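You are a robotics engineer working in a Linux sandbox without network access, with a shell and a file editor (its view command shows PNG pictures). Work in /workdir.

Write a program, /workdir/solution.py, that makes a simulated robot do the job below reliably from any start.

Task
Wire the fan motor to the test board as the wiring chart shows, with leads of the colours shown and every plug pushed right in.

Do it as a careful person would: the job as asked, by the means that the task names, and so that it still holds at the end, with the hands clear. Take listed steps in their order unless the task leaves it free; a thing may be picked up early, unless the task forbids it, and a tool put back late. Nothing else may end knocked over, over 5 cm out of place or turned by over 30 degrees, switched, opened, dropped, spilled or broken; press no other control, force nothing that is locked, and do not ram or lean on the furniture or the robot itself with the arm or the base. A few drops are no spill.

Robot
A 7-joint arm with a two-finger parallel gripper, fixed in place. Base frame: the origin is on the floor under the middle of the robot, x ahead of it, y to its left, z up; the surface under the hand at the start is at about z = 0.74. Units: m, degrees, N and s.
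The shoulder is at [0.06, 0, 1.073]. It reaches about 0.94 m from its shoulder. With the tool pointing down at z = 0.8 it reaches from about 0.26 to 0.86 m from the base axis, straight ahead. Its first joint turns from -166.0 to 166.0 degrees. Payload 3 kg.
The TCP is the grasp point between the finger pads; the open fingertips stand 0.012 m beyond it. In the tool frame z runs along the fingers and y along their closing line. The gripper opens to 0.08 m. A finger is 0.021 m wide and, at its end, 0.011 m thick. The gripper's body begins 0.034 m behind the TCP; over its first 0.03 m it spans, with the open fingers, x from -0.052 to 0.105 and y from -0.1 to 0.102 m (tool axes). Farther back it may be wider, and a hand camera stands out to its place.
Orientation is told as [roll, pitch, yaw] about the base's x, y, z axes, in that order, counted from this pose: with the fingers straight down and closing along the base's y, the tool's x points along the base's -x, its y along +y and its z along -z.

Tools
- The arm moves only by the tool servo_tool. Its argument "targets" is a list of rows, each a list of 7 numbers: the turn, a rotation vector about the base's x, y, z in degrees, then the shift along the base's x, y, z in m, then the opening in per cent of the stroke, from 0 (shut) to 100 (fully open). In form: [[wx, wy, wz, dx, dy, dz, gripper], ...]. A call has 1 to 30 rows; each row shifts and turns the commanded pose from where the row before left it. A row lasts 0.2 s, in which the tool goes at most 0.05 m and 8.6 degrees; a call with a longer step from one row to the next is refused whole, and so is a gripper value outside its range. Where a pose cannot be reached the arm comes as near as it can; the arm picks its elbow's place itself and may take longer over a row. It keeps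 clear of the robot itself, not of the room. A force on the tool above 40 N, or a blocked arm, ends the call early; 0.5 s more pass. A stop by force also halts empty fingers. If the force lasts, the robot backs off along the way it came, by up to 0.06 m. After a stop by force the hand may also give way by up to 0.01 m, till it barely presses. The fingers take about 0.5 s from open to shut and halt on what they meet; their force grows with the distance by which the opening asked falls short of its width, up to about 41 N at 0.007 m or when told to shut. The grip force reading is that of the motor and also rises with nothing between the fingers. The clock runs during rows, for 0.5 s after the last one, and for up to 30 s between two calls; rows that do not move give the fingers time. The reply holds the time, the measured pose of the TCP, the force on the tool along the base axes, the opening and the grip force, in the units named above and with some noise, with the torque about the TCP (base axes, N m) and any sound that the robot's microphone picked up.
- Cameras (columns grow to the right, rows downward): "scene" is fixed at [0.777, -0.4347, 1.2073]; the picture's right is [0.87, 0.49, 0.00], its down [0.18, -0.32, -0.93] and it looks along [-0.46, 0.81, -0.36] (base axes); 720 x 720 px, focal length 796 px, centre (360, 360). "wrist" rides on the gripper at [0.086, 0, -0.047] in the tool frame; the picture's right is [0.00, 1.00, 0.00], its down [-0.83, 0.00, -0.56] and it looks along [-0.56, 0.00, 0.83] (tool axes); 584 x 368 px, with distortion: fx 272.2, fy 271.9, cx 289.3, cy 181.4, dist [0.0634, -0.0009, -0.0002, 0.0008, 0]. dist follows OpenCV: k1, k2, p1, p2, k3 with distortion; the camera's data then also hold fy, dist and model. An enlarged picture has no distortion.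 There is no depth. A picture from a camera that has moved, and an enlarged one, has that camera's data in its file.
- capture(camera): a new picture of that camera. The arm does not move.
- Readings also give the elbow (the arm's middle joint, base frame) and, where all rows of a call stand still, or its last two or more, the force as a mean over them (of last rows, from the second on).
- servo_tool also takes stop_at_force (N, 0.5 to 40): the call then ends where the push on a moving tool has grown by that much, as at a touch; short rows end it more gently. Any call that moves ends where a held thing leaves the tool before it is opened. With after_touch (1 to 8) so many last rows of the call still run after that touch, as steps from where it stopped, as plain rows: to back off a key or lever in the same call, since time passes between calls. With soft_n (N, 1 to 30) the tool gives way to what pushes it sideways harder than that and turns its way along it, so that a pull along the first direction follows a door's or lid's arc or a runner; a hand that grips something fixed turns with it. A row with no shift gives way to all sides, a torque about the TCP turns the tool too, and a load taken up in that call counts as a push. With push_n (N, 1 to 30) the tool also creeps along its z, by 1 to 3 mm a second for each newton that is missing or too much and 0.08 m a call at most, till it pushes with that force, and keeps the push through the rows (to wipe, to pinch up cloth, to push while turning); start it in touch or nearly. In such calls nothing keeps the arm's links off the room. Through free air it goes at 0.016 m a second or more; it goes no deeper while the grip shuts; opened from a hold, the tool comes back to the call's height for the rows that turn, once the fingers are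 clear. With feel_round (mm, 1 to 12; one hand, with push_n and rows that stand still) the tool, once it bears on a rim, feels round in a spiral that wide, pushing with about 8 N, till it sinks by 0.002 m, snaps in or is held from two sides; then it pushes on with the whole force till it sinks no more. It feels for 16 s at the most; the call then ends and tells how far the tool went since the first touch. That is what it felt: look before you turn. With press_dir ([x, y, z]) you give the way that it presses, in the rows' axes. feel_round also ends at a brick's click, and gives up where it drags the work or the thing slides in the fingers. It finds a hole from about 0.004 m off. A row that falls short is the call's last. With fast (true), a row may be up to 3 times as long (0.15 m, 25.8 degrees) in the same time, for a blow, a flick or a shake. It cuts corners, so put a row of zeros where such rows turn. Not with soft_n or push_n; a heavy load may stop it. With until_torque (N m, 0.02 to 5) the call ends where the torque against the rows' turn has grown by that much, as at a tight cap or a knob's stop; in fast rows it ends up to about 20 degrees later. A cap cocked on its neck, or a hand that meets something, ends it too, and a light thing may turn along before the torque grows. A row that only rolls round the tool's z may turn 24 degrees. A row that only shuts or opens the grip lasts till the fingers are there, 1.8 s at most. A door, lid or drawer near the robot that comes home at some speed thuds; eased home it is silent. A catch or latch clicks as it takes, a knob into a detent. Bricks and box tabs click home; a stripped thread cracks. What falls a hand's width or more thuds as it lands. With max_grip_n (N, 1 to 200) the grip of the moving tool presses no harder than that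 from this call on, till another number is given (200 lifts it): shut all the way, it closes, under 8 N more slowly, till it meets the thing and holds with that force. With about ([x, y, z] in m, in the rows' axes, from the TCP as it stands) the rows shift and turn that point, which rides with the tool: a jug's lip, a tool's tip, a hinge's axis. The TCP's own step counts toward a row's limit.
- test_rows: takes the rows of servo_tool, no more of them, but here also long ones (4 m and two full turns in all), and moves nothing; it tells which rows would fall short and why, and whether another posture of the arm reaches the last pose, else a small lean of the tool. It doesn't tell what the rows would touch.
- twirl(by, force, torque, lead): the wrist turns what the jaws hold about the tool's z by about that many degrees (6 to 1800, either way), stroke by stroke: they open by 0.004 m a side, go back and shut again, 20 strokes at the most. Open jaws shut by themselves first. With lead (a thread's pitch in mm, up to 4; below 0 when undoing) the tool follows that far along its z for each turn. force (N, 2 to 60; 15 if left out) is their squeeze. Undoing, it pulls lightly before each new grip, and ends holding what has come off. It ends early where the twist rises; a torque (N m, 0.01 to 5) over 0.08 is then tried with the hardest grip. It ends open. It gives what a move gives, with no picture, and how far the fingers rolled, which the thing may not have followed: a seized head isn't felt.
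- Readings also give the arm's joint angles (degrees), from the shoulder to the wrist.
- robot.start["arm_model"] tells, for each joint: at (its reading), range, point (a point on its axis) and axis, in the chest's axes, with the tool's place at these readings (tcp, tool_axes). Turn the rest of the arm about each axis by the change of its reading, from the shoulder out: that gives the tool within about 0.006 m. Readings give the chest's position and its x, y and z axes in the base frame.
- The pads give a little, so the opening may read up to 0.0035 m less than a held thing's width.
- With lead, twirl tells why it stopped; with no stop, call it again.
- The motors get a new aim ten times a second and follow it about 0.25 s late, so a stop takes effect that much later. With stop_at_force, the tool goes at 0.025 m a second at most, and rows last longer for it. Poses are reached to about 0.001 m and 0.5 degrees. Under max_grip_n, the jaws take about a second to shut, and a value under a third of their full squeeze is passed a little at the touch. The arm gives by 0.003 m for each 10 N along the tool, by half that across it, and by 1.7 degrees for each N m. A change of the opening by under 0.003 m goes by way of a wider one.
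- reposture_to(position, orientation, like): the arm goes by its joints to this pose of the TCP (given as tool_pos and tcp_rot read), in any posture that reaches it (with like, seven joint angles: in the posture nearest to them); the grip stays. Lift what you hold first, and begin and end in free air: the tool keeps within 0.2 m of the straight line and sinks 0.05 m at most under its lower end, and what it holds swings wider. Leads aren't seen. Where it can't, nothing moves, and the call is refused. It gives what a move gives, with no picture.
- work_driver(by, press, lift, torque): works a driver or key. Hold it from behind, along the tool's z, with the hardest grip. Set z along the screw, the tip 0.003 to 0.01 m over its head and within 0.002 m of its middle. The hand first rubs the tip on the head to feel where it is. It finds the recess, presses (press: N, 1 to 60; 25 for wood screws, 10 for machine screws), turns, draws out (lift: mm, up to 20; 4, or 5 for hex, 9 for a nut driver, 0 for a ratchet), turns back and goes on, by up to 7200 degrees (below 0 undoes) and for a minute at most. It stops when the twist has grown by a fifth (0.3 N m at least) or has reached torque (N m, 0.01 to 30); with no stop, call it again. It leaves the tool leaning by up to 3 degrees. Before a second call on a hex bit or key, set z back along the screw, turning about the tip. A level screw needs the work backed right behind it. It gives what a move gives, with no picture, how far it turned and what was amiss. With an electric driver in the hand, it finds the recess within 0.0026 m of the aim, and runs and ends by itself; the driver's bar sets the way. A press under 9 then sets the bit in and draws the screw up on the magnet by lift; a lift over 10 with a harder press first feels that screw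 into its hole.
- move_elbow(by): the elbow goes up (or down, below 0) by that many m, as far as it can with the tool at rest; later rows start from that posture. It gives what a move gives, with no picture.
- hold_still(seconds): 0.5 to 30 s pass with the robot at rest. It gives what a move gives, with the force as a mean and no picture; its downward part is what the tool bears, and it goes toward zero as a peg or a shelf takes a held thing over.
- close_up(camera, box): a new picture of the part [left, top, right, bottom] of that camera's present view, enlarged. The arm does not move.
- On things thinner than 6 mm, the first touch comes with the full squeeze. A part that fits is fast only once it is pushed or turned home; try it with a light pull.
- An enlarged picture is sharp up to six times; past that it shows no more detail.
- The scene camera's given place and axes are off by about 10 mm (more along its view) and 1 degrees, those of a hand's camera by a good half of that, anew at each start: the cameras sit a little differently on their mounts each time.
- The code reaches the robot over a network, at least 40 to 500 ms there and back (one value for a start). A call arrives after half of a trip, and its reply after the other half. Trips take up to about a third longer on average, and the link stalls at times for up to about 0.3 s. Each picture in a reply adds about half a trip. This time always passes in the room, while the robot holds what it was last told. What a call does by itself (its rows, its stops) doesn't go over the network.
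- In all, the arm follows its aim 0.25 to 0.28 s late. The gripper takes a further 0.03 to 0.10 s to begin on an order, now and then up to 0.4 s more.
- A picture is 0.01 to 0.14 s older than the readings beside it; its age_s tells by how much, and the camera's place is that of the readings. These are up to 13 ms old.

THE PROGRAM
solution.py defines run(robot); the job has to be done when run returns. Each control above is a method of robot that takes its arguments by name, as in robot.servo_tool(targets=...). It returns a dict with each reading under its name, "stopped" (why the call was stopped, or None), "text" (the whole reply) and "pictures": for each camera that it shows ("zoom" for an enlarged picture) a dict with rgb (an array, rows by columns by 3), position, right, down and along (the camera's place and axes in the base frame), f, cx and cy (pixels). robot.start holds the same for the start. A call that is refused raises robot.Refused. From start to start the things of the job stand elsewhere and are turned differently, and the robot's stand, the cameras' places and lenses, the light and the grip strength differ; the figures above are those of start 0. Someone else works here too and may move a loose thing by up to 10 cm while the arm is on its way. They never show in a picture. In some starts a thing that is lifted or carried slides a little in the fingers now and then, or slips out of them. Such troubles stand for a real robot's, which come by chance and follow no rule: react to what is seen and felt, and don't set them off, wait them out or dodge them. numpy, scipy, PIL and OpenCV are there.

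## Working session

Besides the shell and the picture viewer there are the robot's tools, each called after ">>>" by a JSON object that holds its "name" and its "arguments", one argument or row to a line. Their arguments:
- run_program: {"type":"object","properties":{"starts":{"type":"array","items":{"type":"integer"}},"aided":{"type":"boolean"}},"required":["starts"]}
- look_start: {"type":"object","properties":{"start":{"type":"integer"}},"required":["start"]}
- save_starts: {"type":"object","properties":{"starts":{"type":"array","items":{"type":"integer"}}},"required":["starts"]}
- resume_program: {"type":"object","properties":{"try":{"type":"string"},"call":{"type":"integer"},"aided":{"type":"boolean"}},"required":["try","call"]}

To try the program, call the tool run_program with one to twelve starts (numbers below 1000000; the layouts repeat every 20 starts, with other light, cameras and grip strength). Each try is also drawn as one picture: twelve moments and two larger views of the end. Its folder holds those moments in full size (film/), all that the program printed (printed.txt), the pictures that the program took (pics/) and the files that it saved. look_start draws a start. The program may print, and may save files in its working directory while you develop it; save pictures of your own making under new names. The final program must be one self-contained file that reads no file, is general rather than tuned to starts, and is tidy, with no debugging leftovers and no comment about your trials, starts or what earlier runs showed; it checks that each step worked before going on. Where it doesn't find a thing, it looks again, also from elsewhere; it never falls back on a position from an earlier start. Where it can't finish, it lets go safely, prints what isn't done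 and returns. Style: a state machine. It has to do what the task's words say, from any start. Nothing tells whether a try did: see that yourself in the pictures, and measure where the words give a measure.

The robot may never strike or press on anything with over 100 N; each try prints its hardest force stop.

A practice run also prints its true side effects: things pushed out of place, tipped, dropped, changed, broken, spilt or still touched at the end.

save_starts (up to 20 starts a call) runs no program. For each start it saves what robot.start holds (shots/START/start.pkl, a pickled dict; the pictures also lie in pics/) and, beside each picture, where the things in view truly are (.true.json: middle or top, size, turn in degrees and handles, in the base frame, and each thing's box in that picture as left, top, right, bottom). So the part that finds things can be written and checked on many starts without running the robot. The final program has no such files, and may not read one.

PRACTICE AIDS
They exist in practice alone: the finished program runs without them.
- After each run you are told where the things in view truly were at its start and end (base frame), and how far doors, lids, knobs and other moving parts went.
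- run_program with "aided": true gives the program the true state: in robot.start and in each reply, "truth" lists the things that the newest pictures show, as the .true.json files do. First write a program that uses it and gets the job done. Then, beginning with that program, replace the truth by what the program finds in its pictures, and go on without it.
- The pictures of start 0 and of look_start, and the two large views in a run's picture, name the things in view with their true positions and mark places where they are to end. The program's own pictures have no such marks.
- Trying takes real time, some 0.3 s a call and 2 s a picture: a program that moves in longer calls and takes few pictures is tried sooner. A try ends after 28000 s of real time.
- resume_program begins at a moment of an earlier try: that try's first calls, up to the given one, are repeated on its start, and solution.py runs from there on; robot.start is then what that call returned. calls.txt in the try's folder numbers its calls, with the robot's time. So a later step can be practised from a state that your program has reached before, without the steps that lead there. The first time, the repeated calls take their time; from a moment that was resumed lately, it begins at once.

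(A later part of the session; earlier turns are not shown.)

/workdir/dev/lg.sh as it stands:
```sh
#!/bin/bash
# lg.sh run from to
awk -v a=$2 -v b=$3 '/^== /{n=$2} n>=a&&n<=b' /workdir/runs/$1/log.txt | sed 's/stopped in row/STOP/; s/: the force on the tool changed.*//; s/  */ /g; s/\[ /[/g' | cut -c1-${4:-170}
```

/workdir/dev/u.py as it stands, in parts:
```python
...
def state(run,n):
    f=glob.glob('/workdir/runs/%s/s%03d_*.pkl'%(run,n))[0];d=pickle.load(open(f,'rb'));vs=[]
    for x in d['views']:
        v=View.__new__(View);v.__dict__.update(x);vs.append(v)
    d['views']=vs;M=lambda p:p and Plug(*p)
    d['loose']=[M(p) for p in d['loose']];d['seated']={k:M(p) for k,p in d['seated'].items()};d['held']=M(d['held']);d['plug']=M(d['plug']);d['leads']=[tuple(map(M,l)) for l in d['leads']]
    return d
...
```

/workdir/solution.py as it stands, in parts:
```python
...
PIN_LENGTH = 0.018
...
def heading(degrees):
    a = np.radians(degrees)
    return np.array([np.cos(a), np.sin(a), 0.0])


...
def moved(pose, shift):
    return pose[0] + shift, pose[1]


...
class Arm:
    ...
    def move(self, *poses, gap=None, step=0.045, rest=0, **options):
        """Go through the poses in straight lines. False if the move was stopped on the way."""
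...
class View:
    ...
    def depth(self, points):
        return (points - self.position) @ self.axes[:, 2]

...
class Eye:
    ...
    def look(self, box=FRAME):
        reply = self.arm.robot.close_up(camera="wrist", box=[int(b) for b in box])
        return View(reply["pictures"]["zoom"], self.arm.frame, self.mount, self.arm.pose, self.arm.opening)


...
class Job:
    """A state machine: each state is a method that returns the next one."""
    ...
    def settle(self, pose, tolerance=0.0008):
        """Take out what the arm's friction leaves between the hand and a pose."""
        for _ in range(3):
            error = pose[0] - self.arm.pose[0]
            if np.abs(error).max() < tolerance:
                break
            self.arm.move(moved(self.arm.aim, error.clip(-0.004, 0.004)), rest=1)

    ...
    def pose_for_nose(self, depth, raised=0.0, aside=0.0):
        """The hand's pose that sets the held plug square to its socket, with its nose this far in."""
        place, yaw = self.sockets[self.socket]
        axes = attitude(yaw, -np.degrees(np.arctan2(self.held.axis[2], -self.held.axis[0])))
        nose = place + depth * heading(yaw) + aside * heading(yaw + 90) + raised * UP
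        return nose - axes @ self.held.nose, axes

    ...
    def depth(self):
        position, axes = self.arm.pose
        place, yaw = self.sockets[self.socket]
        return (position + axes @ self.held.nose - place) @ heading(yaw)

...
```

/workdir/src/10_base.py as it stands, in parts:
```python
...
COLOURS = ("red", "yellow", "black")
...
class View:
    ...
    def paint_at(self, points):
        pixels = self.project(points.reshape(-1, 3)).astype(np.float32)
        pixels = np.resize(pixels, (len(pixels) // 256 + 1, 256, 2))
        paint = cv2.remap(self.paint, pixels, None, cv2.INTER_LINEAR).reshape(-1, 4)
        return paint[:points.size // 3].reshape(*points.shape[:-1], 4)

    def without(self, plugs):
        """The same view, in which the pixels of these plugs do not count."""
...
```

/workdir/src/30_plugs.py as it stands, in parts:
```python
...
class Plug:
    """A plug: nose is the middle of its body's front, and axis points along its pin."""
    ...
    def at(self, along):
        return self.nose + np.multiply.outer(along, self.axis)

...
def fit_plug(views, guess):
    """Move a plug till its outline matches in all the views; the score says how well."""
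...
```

View /workdir/v/a.png

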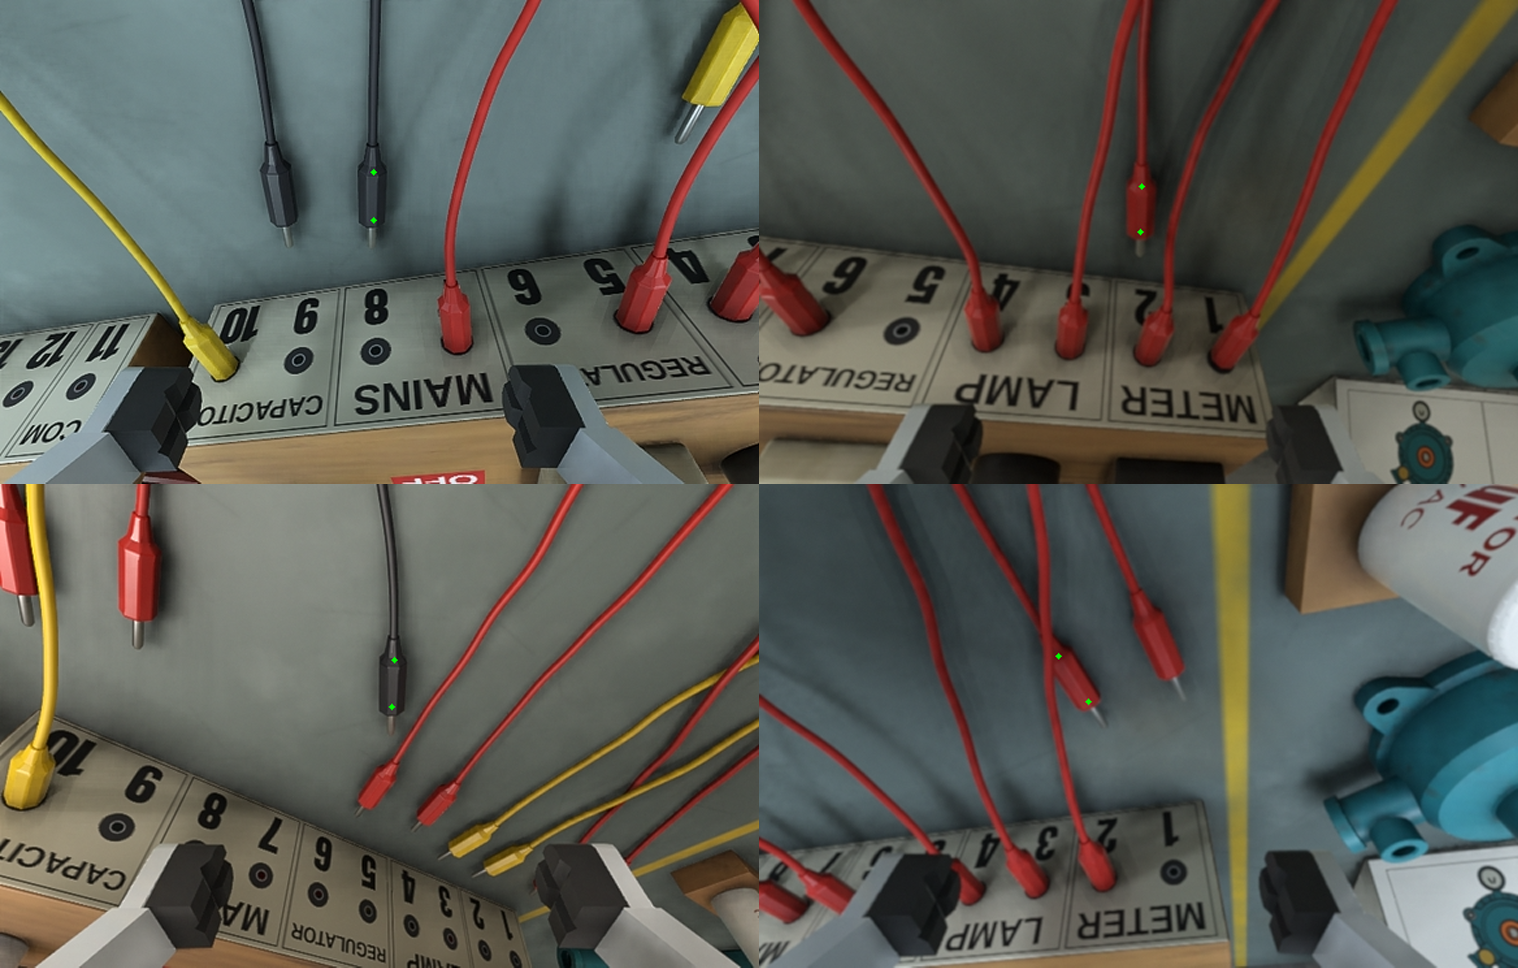

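```bash
cd /workdir; cat > dev/x1.py <<'E'


def _insert(self):
    arm = self.arm
    inward = heading(self.sockets[self.socket][1]); base_in = [float(v) for v in arm.frame.axes @ inward]
    n = 0
    for mode, raised, aside in (('plain', 0, 0), ('plain', 0, 1), ('plain', 0, -1), ('plain', 1, 0), ('plain', -1, 0), ('plain', 0, 2), ('plain', 0, -2), ('plain', 2, 0), ('plain', -2, 0),
                                ('feel', 0, 2.5), ('feel', 3, 0), ('feel', -3, -2), ('feel', 0, 0)):
        raised /= 1000; aside /= 1000
        print('TRY', mode, raised, aside)
        before = self.pose_for_nose(-PIN_LENGTH - 0.004, raised, aside)
        arm.move(moved(before, (-0.004, 0, 0.004)), step=0.015, rest=1)
        arm.move(before, step=0.015, rest=2)
        self.settle(before, 0.0005)
        self.eye.look((202, 250, 382, 364))
        arm.heard = ""
        if mode == 'plain':
            arm.move(moved(arm.aim, 0.016 * inward), step=0.002, stop_at_force=7.0)
            print("depth", self.depth(), arm.heard, arm.reply['torque'])
            if self.depth() < -0.012:
                arm.move(moved(arm.aim, 0.008 * inward), step=0.002, stop_at_force=12.0)
                print("depth", self.depth(), arm.heard, arm.reply['torque'])
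        else:
            arm.reply = arm.robot.servo_tool(targets=[[0, 0, 0, 0, 0, 0, 0]] * 3, push_n=20, feel_round=5, press_dir=base_in)
            print('TEXT', arm.reply['text']); print({k: v for k, v in arm.reply.items() if k not in ('text', 'pictures')})
            arm.aim = arm.pose
            arm.move(rest=2)
            print("depth", self.depth(), arm.heard, arm.reply['torque'])
            self.eye.look((202, 250, 382, 364))
        for k in range(8):
            d = self.depth()
            if d < -0.021: break
            arm.move(moved(arm.aim, -0.004 * inward), step=0.002, rest=1)
    return None
Job.insert = _insert
E
cat src/*.py dev/x1.py dev/hook.py > solution.py
```

```text
(no output)
```

>>> {"name": "run_program", "arguments": {
  "starts": [10,3]
}}

```text
start 10: the program ran to its end; ended at 320 s after 202 calls; force stops 0; side effects: tb red a is still touched; picture: runs/010_start10/film.png
truly, at the start (base frame, m): red test lead middle [0.085, 0.626, 0.75]; red plug middle [0.184, 0.711, 0.746], turned -59.0 degrees; red plug middle [0.204, 0.676, 0.746], turned -59.0 degrees; yellow test lead middle [0.157, 0.501, 0.742]; yellow plug middle [0.254, 0.592, 0.746], turned -55.0 degrees; yellow plug middle [0.277, 0.559, 0.746], turned -55.0 degrees; red test lead middle [0.209, 0.435, 0.742]; red plug middle [0.308, 0.523, 0.746], turned -57.0 degrees; red plug middle [0.329, 0.49, 0.746], turned -57.0 degrees; black test lead middle [0.29, 0.401, 0.742]; black plug middle [0.389, 0.489, 0.746], turned -57.0 degrees; black plug middle [0.411, 0.455, 0.746], turned -57.0 degrees; red test lead middle [0.329, 0.279, 0.742]; red plug middle [0.4, 0.392, 0.746], turned -41.0 degrees; red plug middle [0.43, 0.365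, 0.746], turned -41.0 degrees; yellow test lead middle [0.382, 0.213, 0.742]
truly, at the end (base frame, m): red test lead middle [0.085, 0.626, 0.75]; red plug middle [0.184, 0.711, 0.746], turned -59.0 degrees; red plug middle [0.204, 0.676, 0.746], turned -59.0 degrees; yellow test lead middle [0.157, 0.501, 0.742]; yellow plug middle [0.254, 0.592, 0.746], turned -55.0 degrees; yellow plug middle [0.277, 0.559, 0.746], turned -55.0 degrees; red test lead middle [0.214, 0.5, 0.753]; red plug middle [0.332, 0.576, 0.784], turned -45.0 degrees; red plug middle [0.332, 0.489, 0.746], turned -65.0 degrees; black test lead middle [0.29, 0.401, 0.742]; black plug middle [0.389, 0.489, 0.746], turned -57.0 degrees; red test lead middle [0.329, 0.279, 0.742]; red plug middle [0.4, 0.392, 0.746], turned -41.0 degrees; red plug middle [0.43, 0.365, 0.746], turned -41.0 degrees; yellow test lead middle [0.382, 0.213, 0.742]; yellow plug middle [0.456, 0.323, 0.746], turned -42.0 degrees

start 3: the program ran to its end; ended at 287 s after 197 calls; force stops 0; side effects: tb red a is still touched; picture: runs/010_start3/film.png
truly, at the start (base frame, m): red test lead middle [0.226, 0.396, 0.742]; red plug middle [0.287, 0.513, 0.746], turned -36.0 degrees; red plug middle [0.319, 0.49, 0.746], turned -36.0 degrees; yellow test lead middle [0.232, 0.316, 0.742]; yellow plug middle [0.313, 0.422, 0.746], turned -45.0 degrees; yellow plug middle [0.34, 0.393, 0.746], turned -46.0 degrees; red test lead middle [0.315, 0.3, 0.742]; red plug middle [0.4, 0.403, 0.746], turned -48.0 degrees; red plug middle [0.427, 0.373, 0.746], turned -48.0 degrees; black test lead middle [0.364, 0.249, 0.742]; black plug middle [0.452, 0.348, 0.746], turned -50.0 degrees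; black plug middle [0.478, 0.317, 0.746], turned -50.0 degrees; red test lead middle [0.412, 0.211, 0.742]; red plug middle [0.515, 0.294, 0.746], turned -60.0 degrees; red plug middle [0.535, 0.26, 0.746], turned -60.0 degrees; yellow test lead middle [0.461, 0.044, 0.744]
truly, at the end (base frame, m): red test lead middle [0.226, 0.396, 0.742]; red plug middle [0.287, 0.513, 0.746], turned -36.0 degrees; red plug middle [0.319, 0.49, 0.746], turned -36.0 degrees; yellow test lead middle [0.232, 0.316, 0.742]; yellow plug middle [0.313, 0.422, 0.746], turned -45.0 degrees; yellow plug middle [0.34, 0.393, 0.746], turned -46.0 degrees; red test lead middle [0.272, 0.38, 0.751]; red plug middle [0.326, 0.514, 0.783], turned -46.0 degrees; red plug middle [0.428, 0.371, 0.746], turned -77.0 degrees; black test lead middle [0.364, 0.249, 0.742]; black plug middle [0.452, 0.348, 0.746], turned -50.0 degrees; black plug middle [0.478, 0.317, 0.746], turned -50.0 degrees; red test lead middle [0.412, 0.211, 0.742]; red plug middle [0.515, 0.294, 0.746], turned -60.0 degrees; red plug middle [0.535, 0.26, 0.746], turned -60.0 degrees; yellow test lead middle [0.461, 0.044, 0.744]
```

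```bash
cd /workdir; dev/lg.sh 010_start10 8 9 420 | sed 's/op 0.01.. ..\.. //; s/aim-p.*\] \[/[/' | awk '/^!! (TRY|depth|TEXT)/{print; next} /STOP/{print; next} /^ t/{print substr($0,1,80)}' | head -150
```

```text
!! TRY plain 0.0 0.0
 t104 p [-37.6 -150.7 58.1] [0. -5.9 -0.1] F [-0.4 0.3 -0.1] 
 t105 p [-33.9 -150.9 54.2] [0. -5.9 -0.1] F [-0.1 -0.1 -0.4] 
 t106 p [-37.3 -148. 54.1] [0. -5.9 -0.1] F [0.1 0.1 0.1] 
 t109 p [-22.1 -148.1 52.4] [-0. -5.6 0. ] F [-2.1 1. -2.1] 
!! depth -0.007228136707913861 [-0.05, 0.05, 0.01]
 t111 p [-24.2 -147.9 52.4] [-0. -5.7 -0.1] F [1.5 -0.2 -3.2] 
 t112 p [-29. -148.6 52.6] [0.1 -5.7 0.2] F [0.7 2. -3.2] 
 t114 p [-32.7 -149. 53.5] [0.1 -5.8 0. ] F [0.4 0. -0.2] 
 t115 p [-36.6 -147.9 53.7] [0.1 -5.8 0. ] F [-0.3 -0.1 -0.6] 
!! TRY plain 0.0 0.001
 t116 p [-37. -150.1 56.6] [0.1 -5.8 0. ] F [0.1 0.4 0.7] 
 t118 p [-32.7 -149.6 53.9] [0.1 -5.8 0. ] F [0.2 0. -0. ] 
 t119 p [-36.3 -147.3 54.1] [0.1 -5.8 0.1] F [0.2 0.5 0.2] 
 t120 p [-37. -148.3 53.9] [0.1 -5.8 0. ] F [0.4 0.4 -1. ] 
 t122 p [-37.7 -147.3 53.9] [0.1 -5.8 0. ] F [1.6 0.7 -0.2] 
 t125 p [-22. -148.1 52.5] [-0. -5.5 -0.1] F [-3.1 -2.1 -1.4] 
!! depth -0.007102376034352051 [-0.04, 0.0, -0.05]
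 t126 p [-24.9 -148. 52.3] [-0. -5.6 -0.1] F [1.9 -1.2 -2.3] 
 t127 p [-29.8 -147.7 52.7] [-0. -5.7 -0.1] F [0.1 -2.8 -2.1] 
 t129 p [-33.9 -147.4 53.9] [0.1 -5.8 0. ] F [-0.4 -0.1 0. ] 
 t130 p [-36.8 -147.8 53.5] [0.1 -5.8 0. ] F [0.1 0.6 -0.2] 
!! TRY plain 0.0 -0.001
 t132 p [-36.8 -153. 57.3] [0.1 -5.8 0. ] F [0.6 0.3 0.2] 
 t133 p [-32.3 -152.5 54.5] [0.1 -5.8 0. ] F [0.5 0.2 -0.2] 
 t134 p [-36.3 -149.2 53. ] [0.1 -5.8 0. ] F [0.2 0.1 -0.2] 
 t136 p [-37.1 -149.6 53. ] [0.1 -5.8 0. ] F [-0.4 -0.1 0.1] 
 t137 p [-36. -148.8 54.5] [0.1 -5.8 0. ] F [-0.1 -0.1 0. ] 
 t140 p [-23.5 -148.3 52.4] [0.1 -5.4 0.2] F [-2.1 1.8 -4.2] 
!! depth -0.00860305496966357 [-0.11, 0.08, 0.05]
 t141 p [-25.8 -148.3 52.6] [0.1 -5.5 0.1] F [2.3 1.1 -5.4] 
 t143 p [-29. -148.3 53.1] [0.1 -5.5 0.1] F [0.9 0.8 -5.5] 
 t144 p [-33.7 -147.8 54.2] [0.1 -5.8 0. ] F [-0.1 0.3 0.5] 
 t146 p [-37.7 -148.2 54.8] [0.1 -5.8 0. ] F [0.7 -0.1 -0.6] 
!! TRY plain 0.001 0.0
 t147 p [-36.6 -151.4 58.1] [0.1 -5.8 0. ] F [0.1 0.1 -0.2] 
 t148 p [-33.2 -151.1 55. ] [0.1 -5.8 0. ] F [-0.1 0.1 -0.1] 
 t150 p [-37.9 -148.3 55. ] [0.1 -5.8 0. ] F [-1. -0.1 0. ] 
 t151 p [-36.5 -147.9 54.6] [0.1 -5.8 0. ] F [0.1 -0.4 -0.1] 
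 t154 p [-21.6 -148.1 52.5] [-0. -5.4 0.1] F [-4.2 -0.3 -3.4] 
!! depth -0.00676451082509074 [-0.07, 0.08, -0.01]
 t155 p [-23.7 -148.3 52.5] [0.1 -5.7 0.1] F [2.5 1.8 -3.9] 
 t156 p [-27.6 -148.3 52.6] [0.1 -5.7 0.2] F [-0. 3.3 -3.4] 
 t158 p [-31.8 -149. 54.1] [0.1 -5.8 0. ] F [-0.4 0.3 -1. ] 
 t160 p [-35.6 -149. 53.8] [0.1 -5.8 0. ] F [0. -0.3 -0.4] 
 t161 p [-39.3 -148.1 54.6] [0.1 -5.8 0. ] F [-0.2 -0.1 0.1] 
!! TRY plain -0.001 0.0
 t162 p [-35.8 -151.1 56.9] [0.1 -5.8 0. ] F [-0.6 -0.3 -1.1] 
 t164 p [-32.1 -151.7 52.6] [0.1 -5.8 0. ] F [-0.2 0.1 -0.4] 
 t165 p [-35.8 -147.8 53. ] [0.1 -5.8 0. ] F [0.1 0.6 0. ] 
 t166 p [-37.4 -147.5 51.8] [0.1 -5.8 0. ] F [-0.1 -0.1 0. ] 
 t168 p [-37.7 -149.1 53.9] [0.1 -5.8 0. ] F [1.1 -0.6 0.3] 
 t170 p [-22. -148.1 52.6] [0.1 -5.4 0.2] F [-4.2 1.6 -4.4] 
!! depth -0.007118273985160187 [-0.12, 0.07, 0.05]
 t172 p [-24.2 -148. 52.9] [0.1 -5.5 0. ] F [2.1 0.4 -5.3] 
 t173 p [-29.2 -148.2 52.8] [0.1 -5.5 0.1] F [2.1 0.5 -5.5] 
 t175 p [-31.7 -149.3 54. ] [0.1 -5.8 0. ] F [-0.3 -0.4 0. ] 
 t176 p [-37.3 -148.7 54. ] [0.1 -5.8 0.1] F [0.1 -0.5 0.6] 
!! TRY plain 0.0 0.002
 t178 p [-36.7 -149.3 57.6] [0.1 -5.8 0. ] F [-0.1 -0.8 0.6] 
 t179 p [-33. -149.9 53.2] [0.1 -5.8 0. ] F [0.2 0.1 -0.3] 
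 t180 p [-37. -146.2 54.5] [0.1 -5.8 0. ] F [-0.1 -0.1 -1.3] 
 t182 p [-37. -146.2 54.3] [0.1 -5.8 0. ] F [-0.3 -0.4 -0.3] 
 t184 p [-32. -144.8 53.1] [0.1 -5.7 0. ] F [-1.6 -0.7 -0.7] STOP 5
!! depth -0.01711422445701931 [-0.04, 0.0, -0.02]
 t186 p [-32. -144.7 53.1] [0.1 -5.8 0. ] F [-4.2 -0.3 0.9] STOP 4
!! depth -0.017027996746958315 [-0.01, -0.03, -0.03]
 t187 p [-35.3 -144.7 55. ] [0.1 -5.8 0. ] F [-0.3 -0. 0. ] 
 t189 p [-38.4 -146.2 54.5] [0.1 -5.8 0. ] F [1.6 0.4 0.3] 
!! TRY plain 0.0 -0.002
 t190 p [-40.4 -153.3 56.9] [0.1 -5.8 0. ] F [0.4 -0.5 -0.3] 
 t191 p [-36.6 -153.7 53.5] [0.1 -5.8 0. ] F [0.1 0.3 -0. ] 
 t193 p [-36.3 -149.8 53.7] [0.1 -5.8 0. ] F [-0.5 0.8 -0.3] 
 t194 p [-36.8 -150.1 53.9] [0.1 -5.8 0. ] F [0.1 0.5 0.4] 
 t197 p [-23.3 -148.6 52.9] [0.1 -5.4 0.4] F [-3.6 3.9 -2.7] 
!! depth -0.008461812787892412 [-0.07, 0.1, 0.09]
 t198 p [-25.4 -148.5 52.6] [0.1 -5.5 0.4] F [2.4 5.4 -4.1] 
 t200 p [-29. -148.4 52.7] [0.1 -5.5 0.3] F [0.4 3.7 -2.7] 
 t201 p [-33.3 -150.2 54.4] [0.1 -5.8 0. ] F [-0.1 -0.4 0.1] 
 t203 p [-35.9 -151.8 54.5] [0.1 -5.8 0. ] F [0.1 0.4 -0.7] 
 t204 p [-40.4 -150.5 53.5] [0.1 -5.8 0.1] F [0.5 -0.4 -0.5] 
!! TRY plain 0.002 0.0
 t206 p [-38.7 -152.7 58.5] [0.1 -5.8 0. ] F [-0.7 -0.1 -1.1] 
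 t207 p [-34.9 -151.7 54.9] [0.1 -5.8 0. ] F [-0.2 0.1 -0.2] 
 t208 p [-36.4 -147.8 55.9] [0.1 -5.8 0. ] F [0.3 0.4 0.2] 
 t209 p [-37.1 -148.2 56.9] [0.1 -5.8 0. ] F [1.3 -0.1 -0.3] 
 t211 p [-38.4 -147.8 55.5] [0.1 -5.8 0. ] F [0.1 0.3 0.1] 
 t213 p [-32.2 -148.2 55.6] [0.1 -5.8 0. ] F [-2.1 0.3 0.5] STOP 6
!! depth -0.017237794389842662 [0.0, -0.01, -0.03]
 t215 p [-32.1 -148.1 55.5] [0.1 -5.7 0. ] F [-2.6 -0.6 0.7] STOP 4
!! depth -0.01718269605508188 [-0.01, 0.0, 0.01]
 t216 p [-34.3 -147.1 55.6] [0.1 -5.8 0. ] F [0.3 0.3 0.2] 
 t218 p [-37.6 -147.7 55.6] [0.1 -5.8 0. ] F [-0.3 -0.3 0. ] 
!! TRY plain -0.002 0.0
 t219 p [-38.7 -152.5 55.3] [0.1 -5.8 0. ] F [0.3 -0.6 0.2] 
 t220 p [-34.2 -152.7 51.9] [0.1 -5.8 0. ] F [0.3 -0. 0.2] 
 t222 p [-37.5 -148.2 52.2] [0.1 -5.8 0. ] F [0.9 0.8 -0.1] 
 t223 p [-37.6 -148.3 52.1] [0.1 -5.8 0. ] F [-0.3 0.8 -0.8] 
 t224 p [-36.8 -147.6 51.1] [0.1 -5.8 0. ] F [0.1 -0.8 -0.6] 
 t227 p [-30.5 -147.6 51.6] [0.1 -5.9 0. ] F [-1.7 -1.3 2.2] STOP 5
!! depth -0.015596358687940425 [0.03, -0.04, -0.03]
 t228 p [-22.1 -148.1 52.1] [0.1 -5.9 -0.1] F [-2.3 -2.3 2. ] 
!! depth -0.007181430029896621 [0.0, -0.03, -0.05]
 t230 p [-26.1 -148.1 52.3] [0.1 -6. 0. ] F [0.9 0.2 3.2] 
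 t232 p [-31. -147.5 51.2] [0.1 -5.8 0. ] F [-1.3 0.6 1.1] 
 t233 p [-35.1 -146.7 51. ] [0.1 -5.8 0. ] F [0.2 -0.5 0.3] 
 t235 p [-38.2 -146.2 51.3] [0.1 -5.8 0. ] F [0.2 0.5 -0.6] 
!! TRY feel 0.0 0.0025
 t236 p [-40.6 -148.9 57.8] [0.1 -5.8 0. ] F [-1. -0.6 0.1] 
 t237 p [-36.2 -148.4 53.4] [0.1 -5.8 0. ] F [-0.2 0.1 0.2] 
 t238 p [-37.5 -145.7 54.9] [0.1 -5.8 0. ] F [-0.8 -1.1 0. ] 
 t240 p [-37. -145.5 53.6] [0.1 -5.8 0. ] F [-1. -0.3 0.1] 
!! TEXT time: 244.7
STOP 3: it sank and bears again, or is held from two sides; the commanded pose is now the measured one
!! {'stopped': 'STOP 3: it sank and bears again, or is held from two sides; the commanded pose is now the measured one', 'time': 244.7, 'tool_pos': [0.3449, 0.5875, 0.7925], 'tcp_rot': [0.5, -4.8, 45.7], 'force': [-1.3, -0.2, -0.7], 'mean force': [-3.73, -5.85, 0.54], 'torque': [-0.02, 0.02, -0.04], 'opening': 0.0108, 'grasp_force': 35.2, 'joint angles': [61.7, 39.7, 2.6, 106.3, -5.3, 29.5, 22.4], 'elbow': [0.1822, 0
 t246 p [-15.1 -148.4 52.9] [0.5 -4.8 0.7] F [-0.5 0.2 -0.1] 
!! depth -0.00035647563654267434 [0.0, 0.02, -0.05]
 t248 p [-15.6 -148.5 52.9] [0.5 -4.9 0.7] F [6.6 0.1 -2. ] 
 t249 p [-21. -148.5 52.6] [0.6 -5. 0.8] F [2.7 1.3 -0.1] 
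 t251 p [-25.3 -148.7 53. ] [0.5 -4.8 0.8] F [1.6 1. -0.7] 
 t252 p [-29.9 -148.3 52.7] [0.5 -4.8 0.7] F [0.4 0.4 -0.3] pop 
 t254 p [-33.1 -148.3 52.3] [0.5 -4.8 0.7] F [0.6 -0.1 0.2] 
 t255 p [-37.5 -148.6 52.2] [0.5 -4.8 0.7] F [-0.3 -0. 0.5] 
!! TRY feel 0.003 0.0
 t256 p [-40. -148.7 60.4] [0. -5.8 -0.3] F [0.5 0.2 -0.4] 
 t258 p [-35.8 -147.2 56.1] [-0. -5.8 -0.2] F [0. -0.2 -0. ] 
 t259 p [-36.5 -147.6 57. ] [-0. -5.8 -0.2] F [0.2 0.4 0.3] 
!! TEXT time: 267.2
STOP 3: it sank and bears again, or is held from two sides; the commanded pose is now the measured one
!! {'stopped': 'STOP 3: it sank and bears again, or is held from two sides; the commanded pose is now the measured one', 'time': 267.2, 'tool_pos': [0.3449, 0.5876, 0.7927], 'tcp_rot': [0.1, -4.3, 45.5], 'force': [-0.7, -1.8, -0.4], 'mean force': [-5.3, -5.22, -0.17], 'torque': [0.02, -0.02, -0.03], 'opening': 0.0108, 'grasp_force': 35.0, 'joint angles': [61.7, 39.8, 2.6, 105.8, -5.7, 30.4, 23.0], 'elbow': [0.1814, 0
 t268 p [-15. -148.3 53.1] [0.1 -4.3 0.4] F [-0.9 -0.2 -0.1] 
!! depth -0.00036448856063937623 [0.01, -0.01, -0.02]
 t270 p [-17. -148.4 53.1] [0.2 -4.5 0.5] F [6.6 0.1 -2.6] 
 t272 p [-22. -148.5 53.2] [0.1 -4.3 0.5] F [1.8 -0.2 -0.3] 
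 t273 p [-26.4 -148.3 53.3] [0.1 -4.3 0.4] F [-0.5 -0.5 0. ] 
 t275 p [-31.2 -148.6 53.1] [0.1 -4.3 0.5] F [-0.2 0.2 0.2] pop 
 t276 p [-34.3 -148.6 52.8] [0.1 -4.3 0.5] F [0.4 -1.4 -1.2] 
 t278 p [-38. -147.3 52.5] [0.1 -4.3 0.5] F [-0.1 -0.1 -0.5] 
!! TRY feel -0.003 -0.002
 t279 p [-39.7 -149.1 54.3] [-0.1 -5.7 0. ] F [-0.3 -0. 0.4] 
 t280 p [-36.3 -149.8 50.4] [-0.1 -5.7 0. ] F [0.3 0.2 -0.2] 
 t281 p [-36.9 -150.4 50.9] [-0.1 -5.7 0. ] F [0.2 0.1 0.9] 
!! TEXT time: 288.3
STOP 3: it sank and bears again, or is held from two sides; the commanded pose is now the measured one
!! {'stopped': 'STOP 3: it sank and bears again, or is held from two sides; the commanded pose is now the measured one', 'time': 288.3, 'tool_pos': [0.3448, 0.5874, 0.7926], 'tcp_rot': [0.3, -4.8, 45.3], 'force': [-1.0, 0.2, 0.6], 'mean force': [-4.88, -5.14, 1.02], 'torque': [-0.01, 0.06, -0.02], 'opening': 0.0108, 'grasp_force': 35.2, 'joint angles': [61.6, 39.7, 2.7, 106.2, -6.0, 29.6, 23.4], 'elbow': [0.1866, 0.2
 t290 p [-15.3 -148.4 53. ] [0.2 -4.8 0.3] F [-0.4 0.1 0.2] 
!! depth -0.000495947896808353 [0.02, 0.0, -0.03]
 t292 p [-16.7 -148.4 52.7] [0.3 -5. 0.4] F [7.4 1.1 -2.9] 
 t293 p [-22.3 -148. 52.9] [0.2 -4.9 0.3] F [2.8 -0.6 -1.8] 
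 t294 p [-26.6 -148.3 53. ] [0.2 -4.8 0.4] F [0.2 0.9 0.2] 
```

```bash
cd /workdir; grep -A14 'TEXT' runs/010_start10/log.txt | head -15 | cut -c1-700;  dev/lg.sh 010_start3 8 9 900 | grep -E '^!! (TRY|depth|TEXT)|^STOP' | cut -c1-130 | tail -22; grep -o "'heard'[^,]*" runs/010_start*/log.txt
```

```text
!! TEXT time: 244.7
tool_pos: [0.3449, 0.5875, 0.7925]
tcp_rot: [0.5, -4.8, 45.7]
force: [-1.3, -0.2, -0.7]
mean force: [-3.73, -5.85, 0.54]
torque: [-0.02, 0.02, -0.04]
opening: 0.0108
grasp_force: 35.2
joint angles: [61.7, 39.7, 2.6, 106.3, -5.3, 29.5, 22.4]
elbow: [0.1822, 0.2339, 1.2628]
joints allow a turn about the tool's z of: [130.0, -260.0]
the tool went since the first touch: [0.0132, 0.0098, 0.0005]
chest position: [-0.0, 0.0001, 1.0728]
chest axes: [[1.0, 0.0, 0.0], [0.0, 1.0, 0.0], [0.0, 0.0, 1.0]]
heard: snap
!! depth -0.007771263655303536 [-0.07, 0.08, 0.05]
!! TRY plain 0.002 0.0
!! depth -0.0171154315586658 [-0.03, 0.02, -0.01]
!! depth -0.01703476233353912 [0.0, -0.06, 0.01]
!! TRY plain -0.002 0.0
!! depth -0.00804921118740856 [-0.03, 0.07, 0.0]
!! TRY feel 0.0 0.0025
!! TEXT time: 223.9
STOP 3: it sank and bears again, or is held from two sides; the commanded pose is now the measured one
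!! depth -0.00039192762225491467 [-0.04, 0.05, 0.04]
!! TRY feel 0.003 0.0
!! TEXT time: 246.5
STOP 3: it sank and bears again, or is held from two sides; the commanded pose is now the measured one
!! depth -0.00040708462226204787 [-0.01, 0.02, 0.02]
!! TRY feel -0.003 -0.002
!! TEXT time: 266.5
STOP 3: it sank and bears again, or is held from two sides; the commanded pose is now the measured one
!! depth -0.006709229144882282 [-0.09, 0.06, 0.01]
!! TRY feel 0.0 0.0
!! TEXT time: 280.5
STOP 3: it sank and bears again, or is held from two sides; the commanded pose is now the measured one
!! depth -0.006010941433877344 [-0.08, 0.06, 0.03]
runs/010_start10/log.txt:'heard': 'snap'
runs/010_start10/log.txt:'heard': 'snap'
runs/010_start10/log.txt:'heard': 'snap'
runs/010_start10/log.txt:'heard': 'snap'
runs/010_start3/log.txt:'heard': 'snap'
runs/010_start3/log.txt:'heard': 'snap'
```

```bash
cd /workdir; dev/r <<'E'
from u import *
import time
for r,ns in (('009_start0',(35,79)),('009_start10',(79,103)),('009_start3',(107,155)),('009_start15',(107,))):
  for n in ns:
    d=state(r,n);t=time.time();out=[]
    for k,p in sorted(d['seated'].items()):
        vs=[v.without([q for q in d['seated'].values() if q is not p]) for v in d['views']]
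        f=fit_plug(vs,p);e=(f.nose-p.nose)*1000
        out.append('%d%s %.2f(%.1f,%.1f,%.1f)'%(k,p.colour[0],f.score,*e))
    print(r,n,'%.1fs'%(time.time()-t),' '.join(out))
E
```

```text
009_start0 35 0.3s 10y 0.00(0.0,0.0,0.0) 11b 0.00(0.0,0.0,0.0) 13y 0.00(0.0,0.0,0.0)
009_start0 79 2.6s 1r 0.90(-0.2,0.2,0.5) 4r 0.84(-0.7,0.0,0.6) 5r 0.83(-0.7,0.0,0.8) 7r 0.89(-0.6,0.1,0.3) 8b 0.16(-0.2,-0.2,0.7) 10y 0.83(0.2,-0.1,0.1) 11b 0.26(-3.2,-1.4,2.0) 12r 0.88(-0.1,-0.2,0.4) 13y 0.86(-0.1,-0.6,0.6)
009_start10 79 1.7s 1r 0.87(-0.2,0.2,0.1) 4r 0.90(-0.4,0.1,0.1) 5r 0.91(-0.2,0.3,-0.0) 7r 0.90(-0.1,0.2,-0.0) 8b 0.53(-0.6,0.5,-0.6) 10y 0.89(-0.1,-0.0,-0.3) 11b 0.63(-2.2,0.5,-0.1) 13y 0.89(-0.4,-0.0,0.4)
009_start10 103 1.1s 1r 0.90(-0.2,0.2,0.2) 4r 0.87(0.0,0.3,-0.0) 5r 0.90(-0.2,0.3,0.3) 6r 0.91(-0.2,0.1,0.6) 7r 0.90(-0.3,0.1,0.6) 8b 0.25(-0.9,0.4,-0.0) 9y 0.89(-0.4,0.2,0.4) 10y 0.89(-0.4,-0.1,0.2) 11b 0.55(-4.0,-0.2,1.4) 12r 0.91(-0.7,0.0,0.7) 13y 0.88(-0.5,-0.1,0.8)
009_start3 107 1.2s 1r 0.88(-2.7,-0.1,0.0) 2r 0.88(-0.5,-0.1,0.3) 3r 0.89(-0.6,-0.1,0.4) 4r 0.87(-0.7,-0.2,0.5) 6r 0.89(-0.8,-0.1,0.4) 7r 0.90(-0.8,-0.1,0.2) 8b 0.29(-1.6,-0.0,-0.2) 9y 0.83(-0.6,-0.1,0.1) 10y 0.77(-0.5,-0.4,0.1) 11b 0.31(-2.9,0.4,-0.4) 12r 0.90(-0.9,-0.2,0.5) 13y 0.89(-0.7,-0.3,0.1) 14y 0.74(-0.9,-0.2,0.1)
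009_start3 155 1.4s 1r 0.89(-3.0,0.0,0.4) 2r 0.88(-0.8,0.2,0.4) 3r 0.88(-0.9,-0.0,0.3) 4r 0.87(-1.0,-0.1,0.8) 6r 0.89(-0.8,0.0,0.4) 7r 0.89(-0.9,0.1,0.3) 8b 0.20(-2.5,0.4,-0.3) 9y 0.83(-0.6,0.1,-0.0) 10y 0.78(-0.5,-0.3,0.1) 11b 0.25(-4.8,-1.7,2.4) 12r 0.90(-0.8,-0.1,0.1) 13y 0.89(-0.7,-0.2,0.1) 14y 0.74(-0.4,-0.1,-0.1)
009_start15 107 1.8s 2r 0.88(-1.0,0.1,0.7) 3r 0.87(-1.2,-0.1,0.8) 4r 0.89(-1.1,-0.0,1.0) 5r 0.90(-0.8,-0.0,0.5) 6r 0.89(-0.3,0.3,-0.0) 7r 0.90(-0.6,0.0,0.1) 8b 0.28(0.1,0.1,0.1) 9y 0.87(-0.4,0.1,-0.0) 10y 0.82(-0.9,-0.3,0.4) 11b 0.40(-1.5,0.1,-0.6) 12r 0.90(-0.7,0.0,0.1) 13y 0.86(-0.5,-0.2,-0.5) 14y 0.70(-1.2,-0.3,0.3)
```

```bash
cd /workdir; dev/r <<'E'
from u import *
res={}
for r in ('009_start0','009_start10','009_start3','009_start15'):
  for f in sorted(glob.glob('/workdir/runs/%s/s*_survey.pkl'%r))[1:14:2]:
    d=state(r,int(os.path.basename(f)[1:4]))
    for k,(pl,yaw) in d['sockets'].items():
        p=Plug('red',pl,heading(yaw))
        for nm,rng in (('a',(-.046,-.034)),('b',(-.040,-.026))):
            tot=sum(v.paint_at(p.at(np.linspace(*rng,8))).sum(0) for v in d['views'])
            for i,c in enumerate(COLOURS):
                key=(nm,c,'in' if k in d['seated'] and d['seated'][k].colour==c else 'empty' if k not in d['seated'] else None)
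                if key[2]:res.setdefault(key,[]).append(tot[i]/tot[3])
for k in sorted(res):print(k,np.percentile(res[k],[0,5,50,95,100]).round(2))
E
```

```text
('a', 'black', 'empty') [0.   0.   0.   0.04 0.1 ]
('a', 'black', 'in') [0.7  0.7  0.82 0.94 0.97]
('a', 'red', 'empty') [0. 0. 0. 0. 0.]
('a', 'red', 'in') [0.93 0.98 1.   1.   1.  ]
('a', 'yellow', 'empty') [0. 0. 0. 0. 0.]
('a', 'yellow', 'in') [0.94 0.96 1.   1.   1.  ]
('b', 'black', 'empty') [0.   0.   0.   0.06 0.18]
('b', 'black', 'in') [0.82 0.82 0.93 0.99 0.99]
('b', 'red', 'empty') [0. 0. 0. 0. 0.]
('b', 'red', 'in') [0.96 1.   1.   1.   1.  ]
('b', 'yellow', 'empty') [0. 0. 0. 0. 0.]
('b', 'yellow', 'in') [0.92 0.95 1.   1.   1.  ]
```

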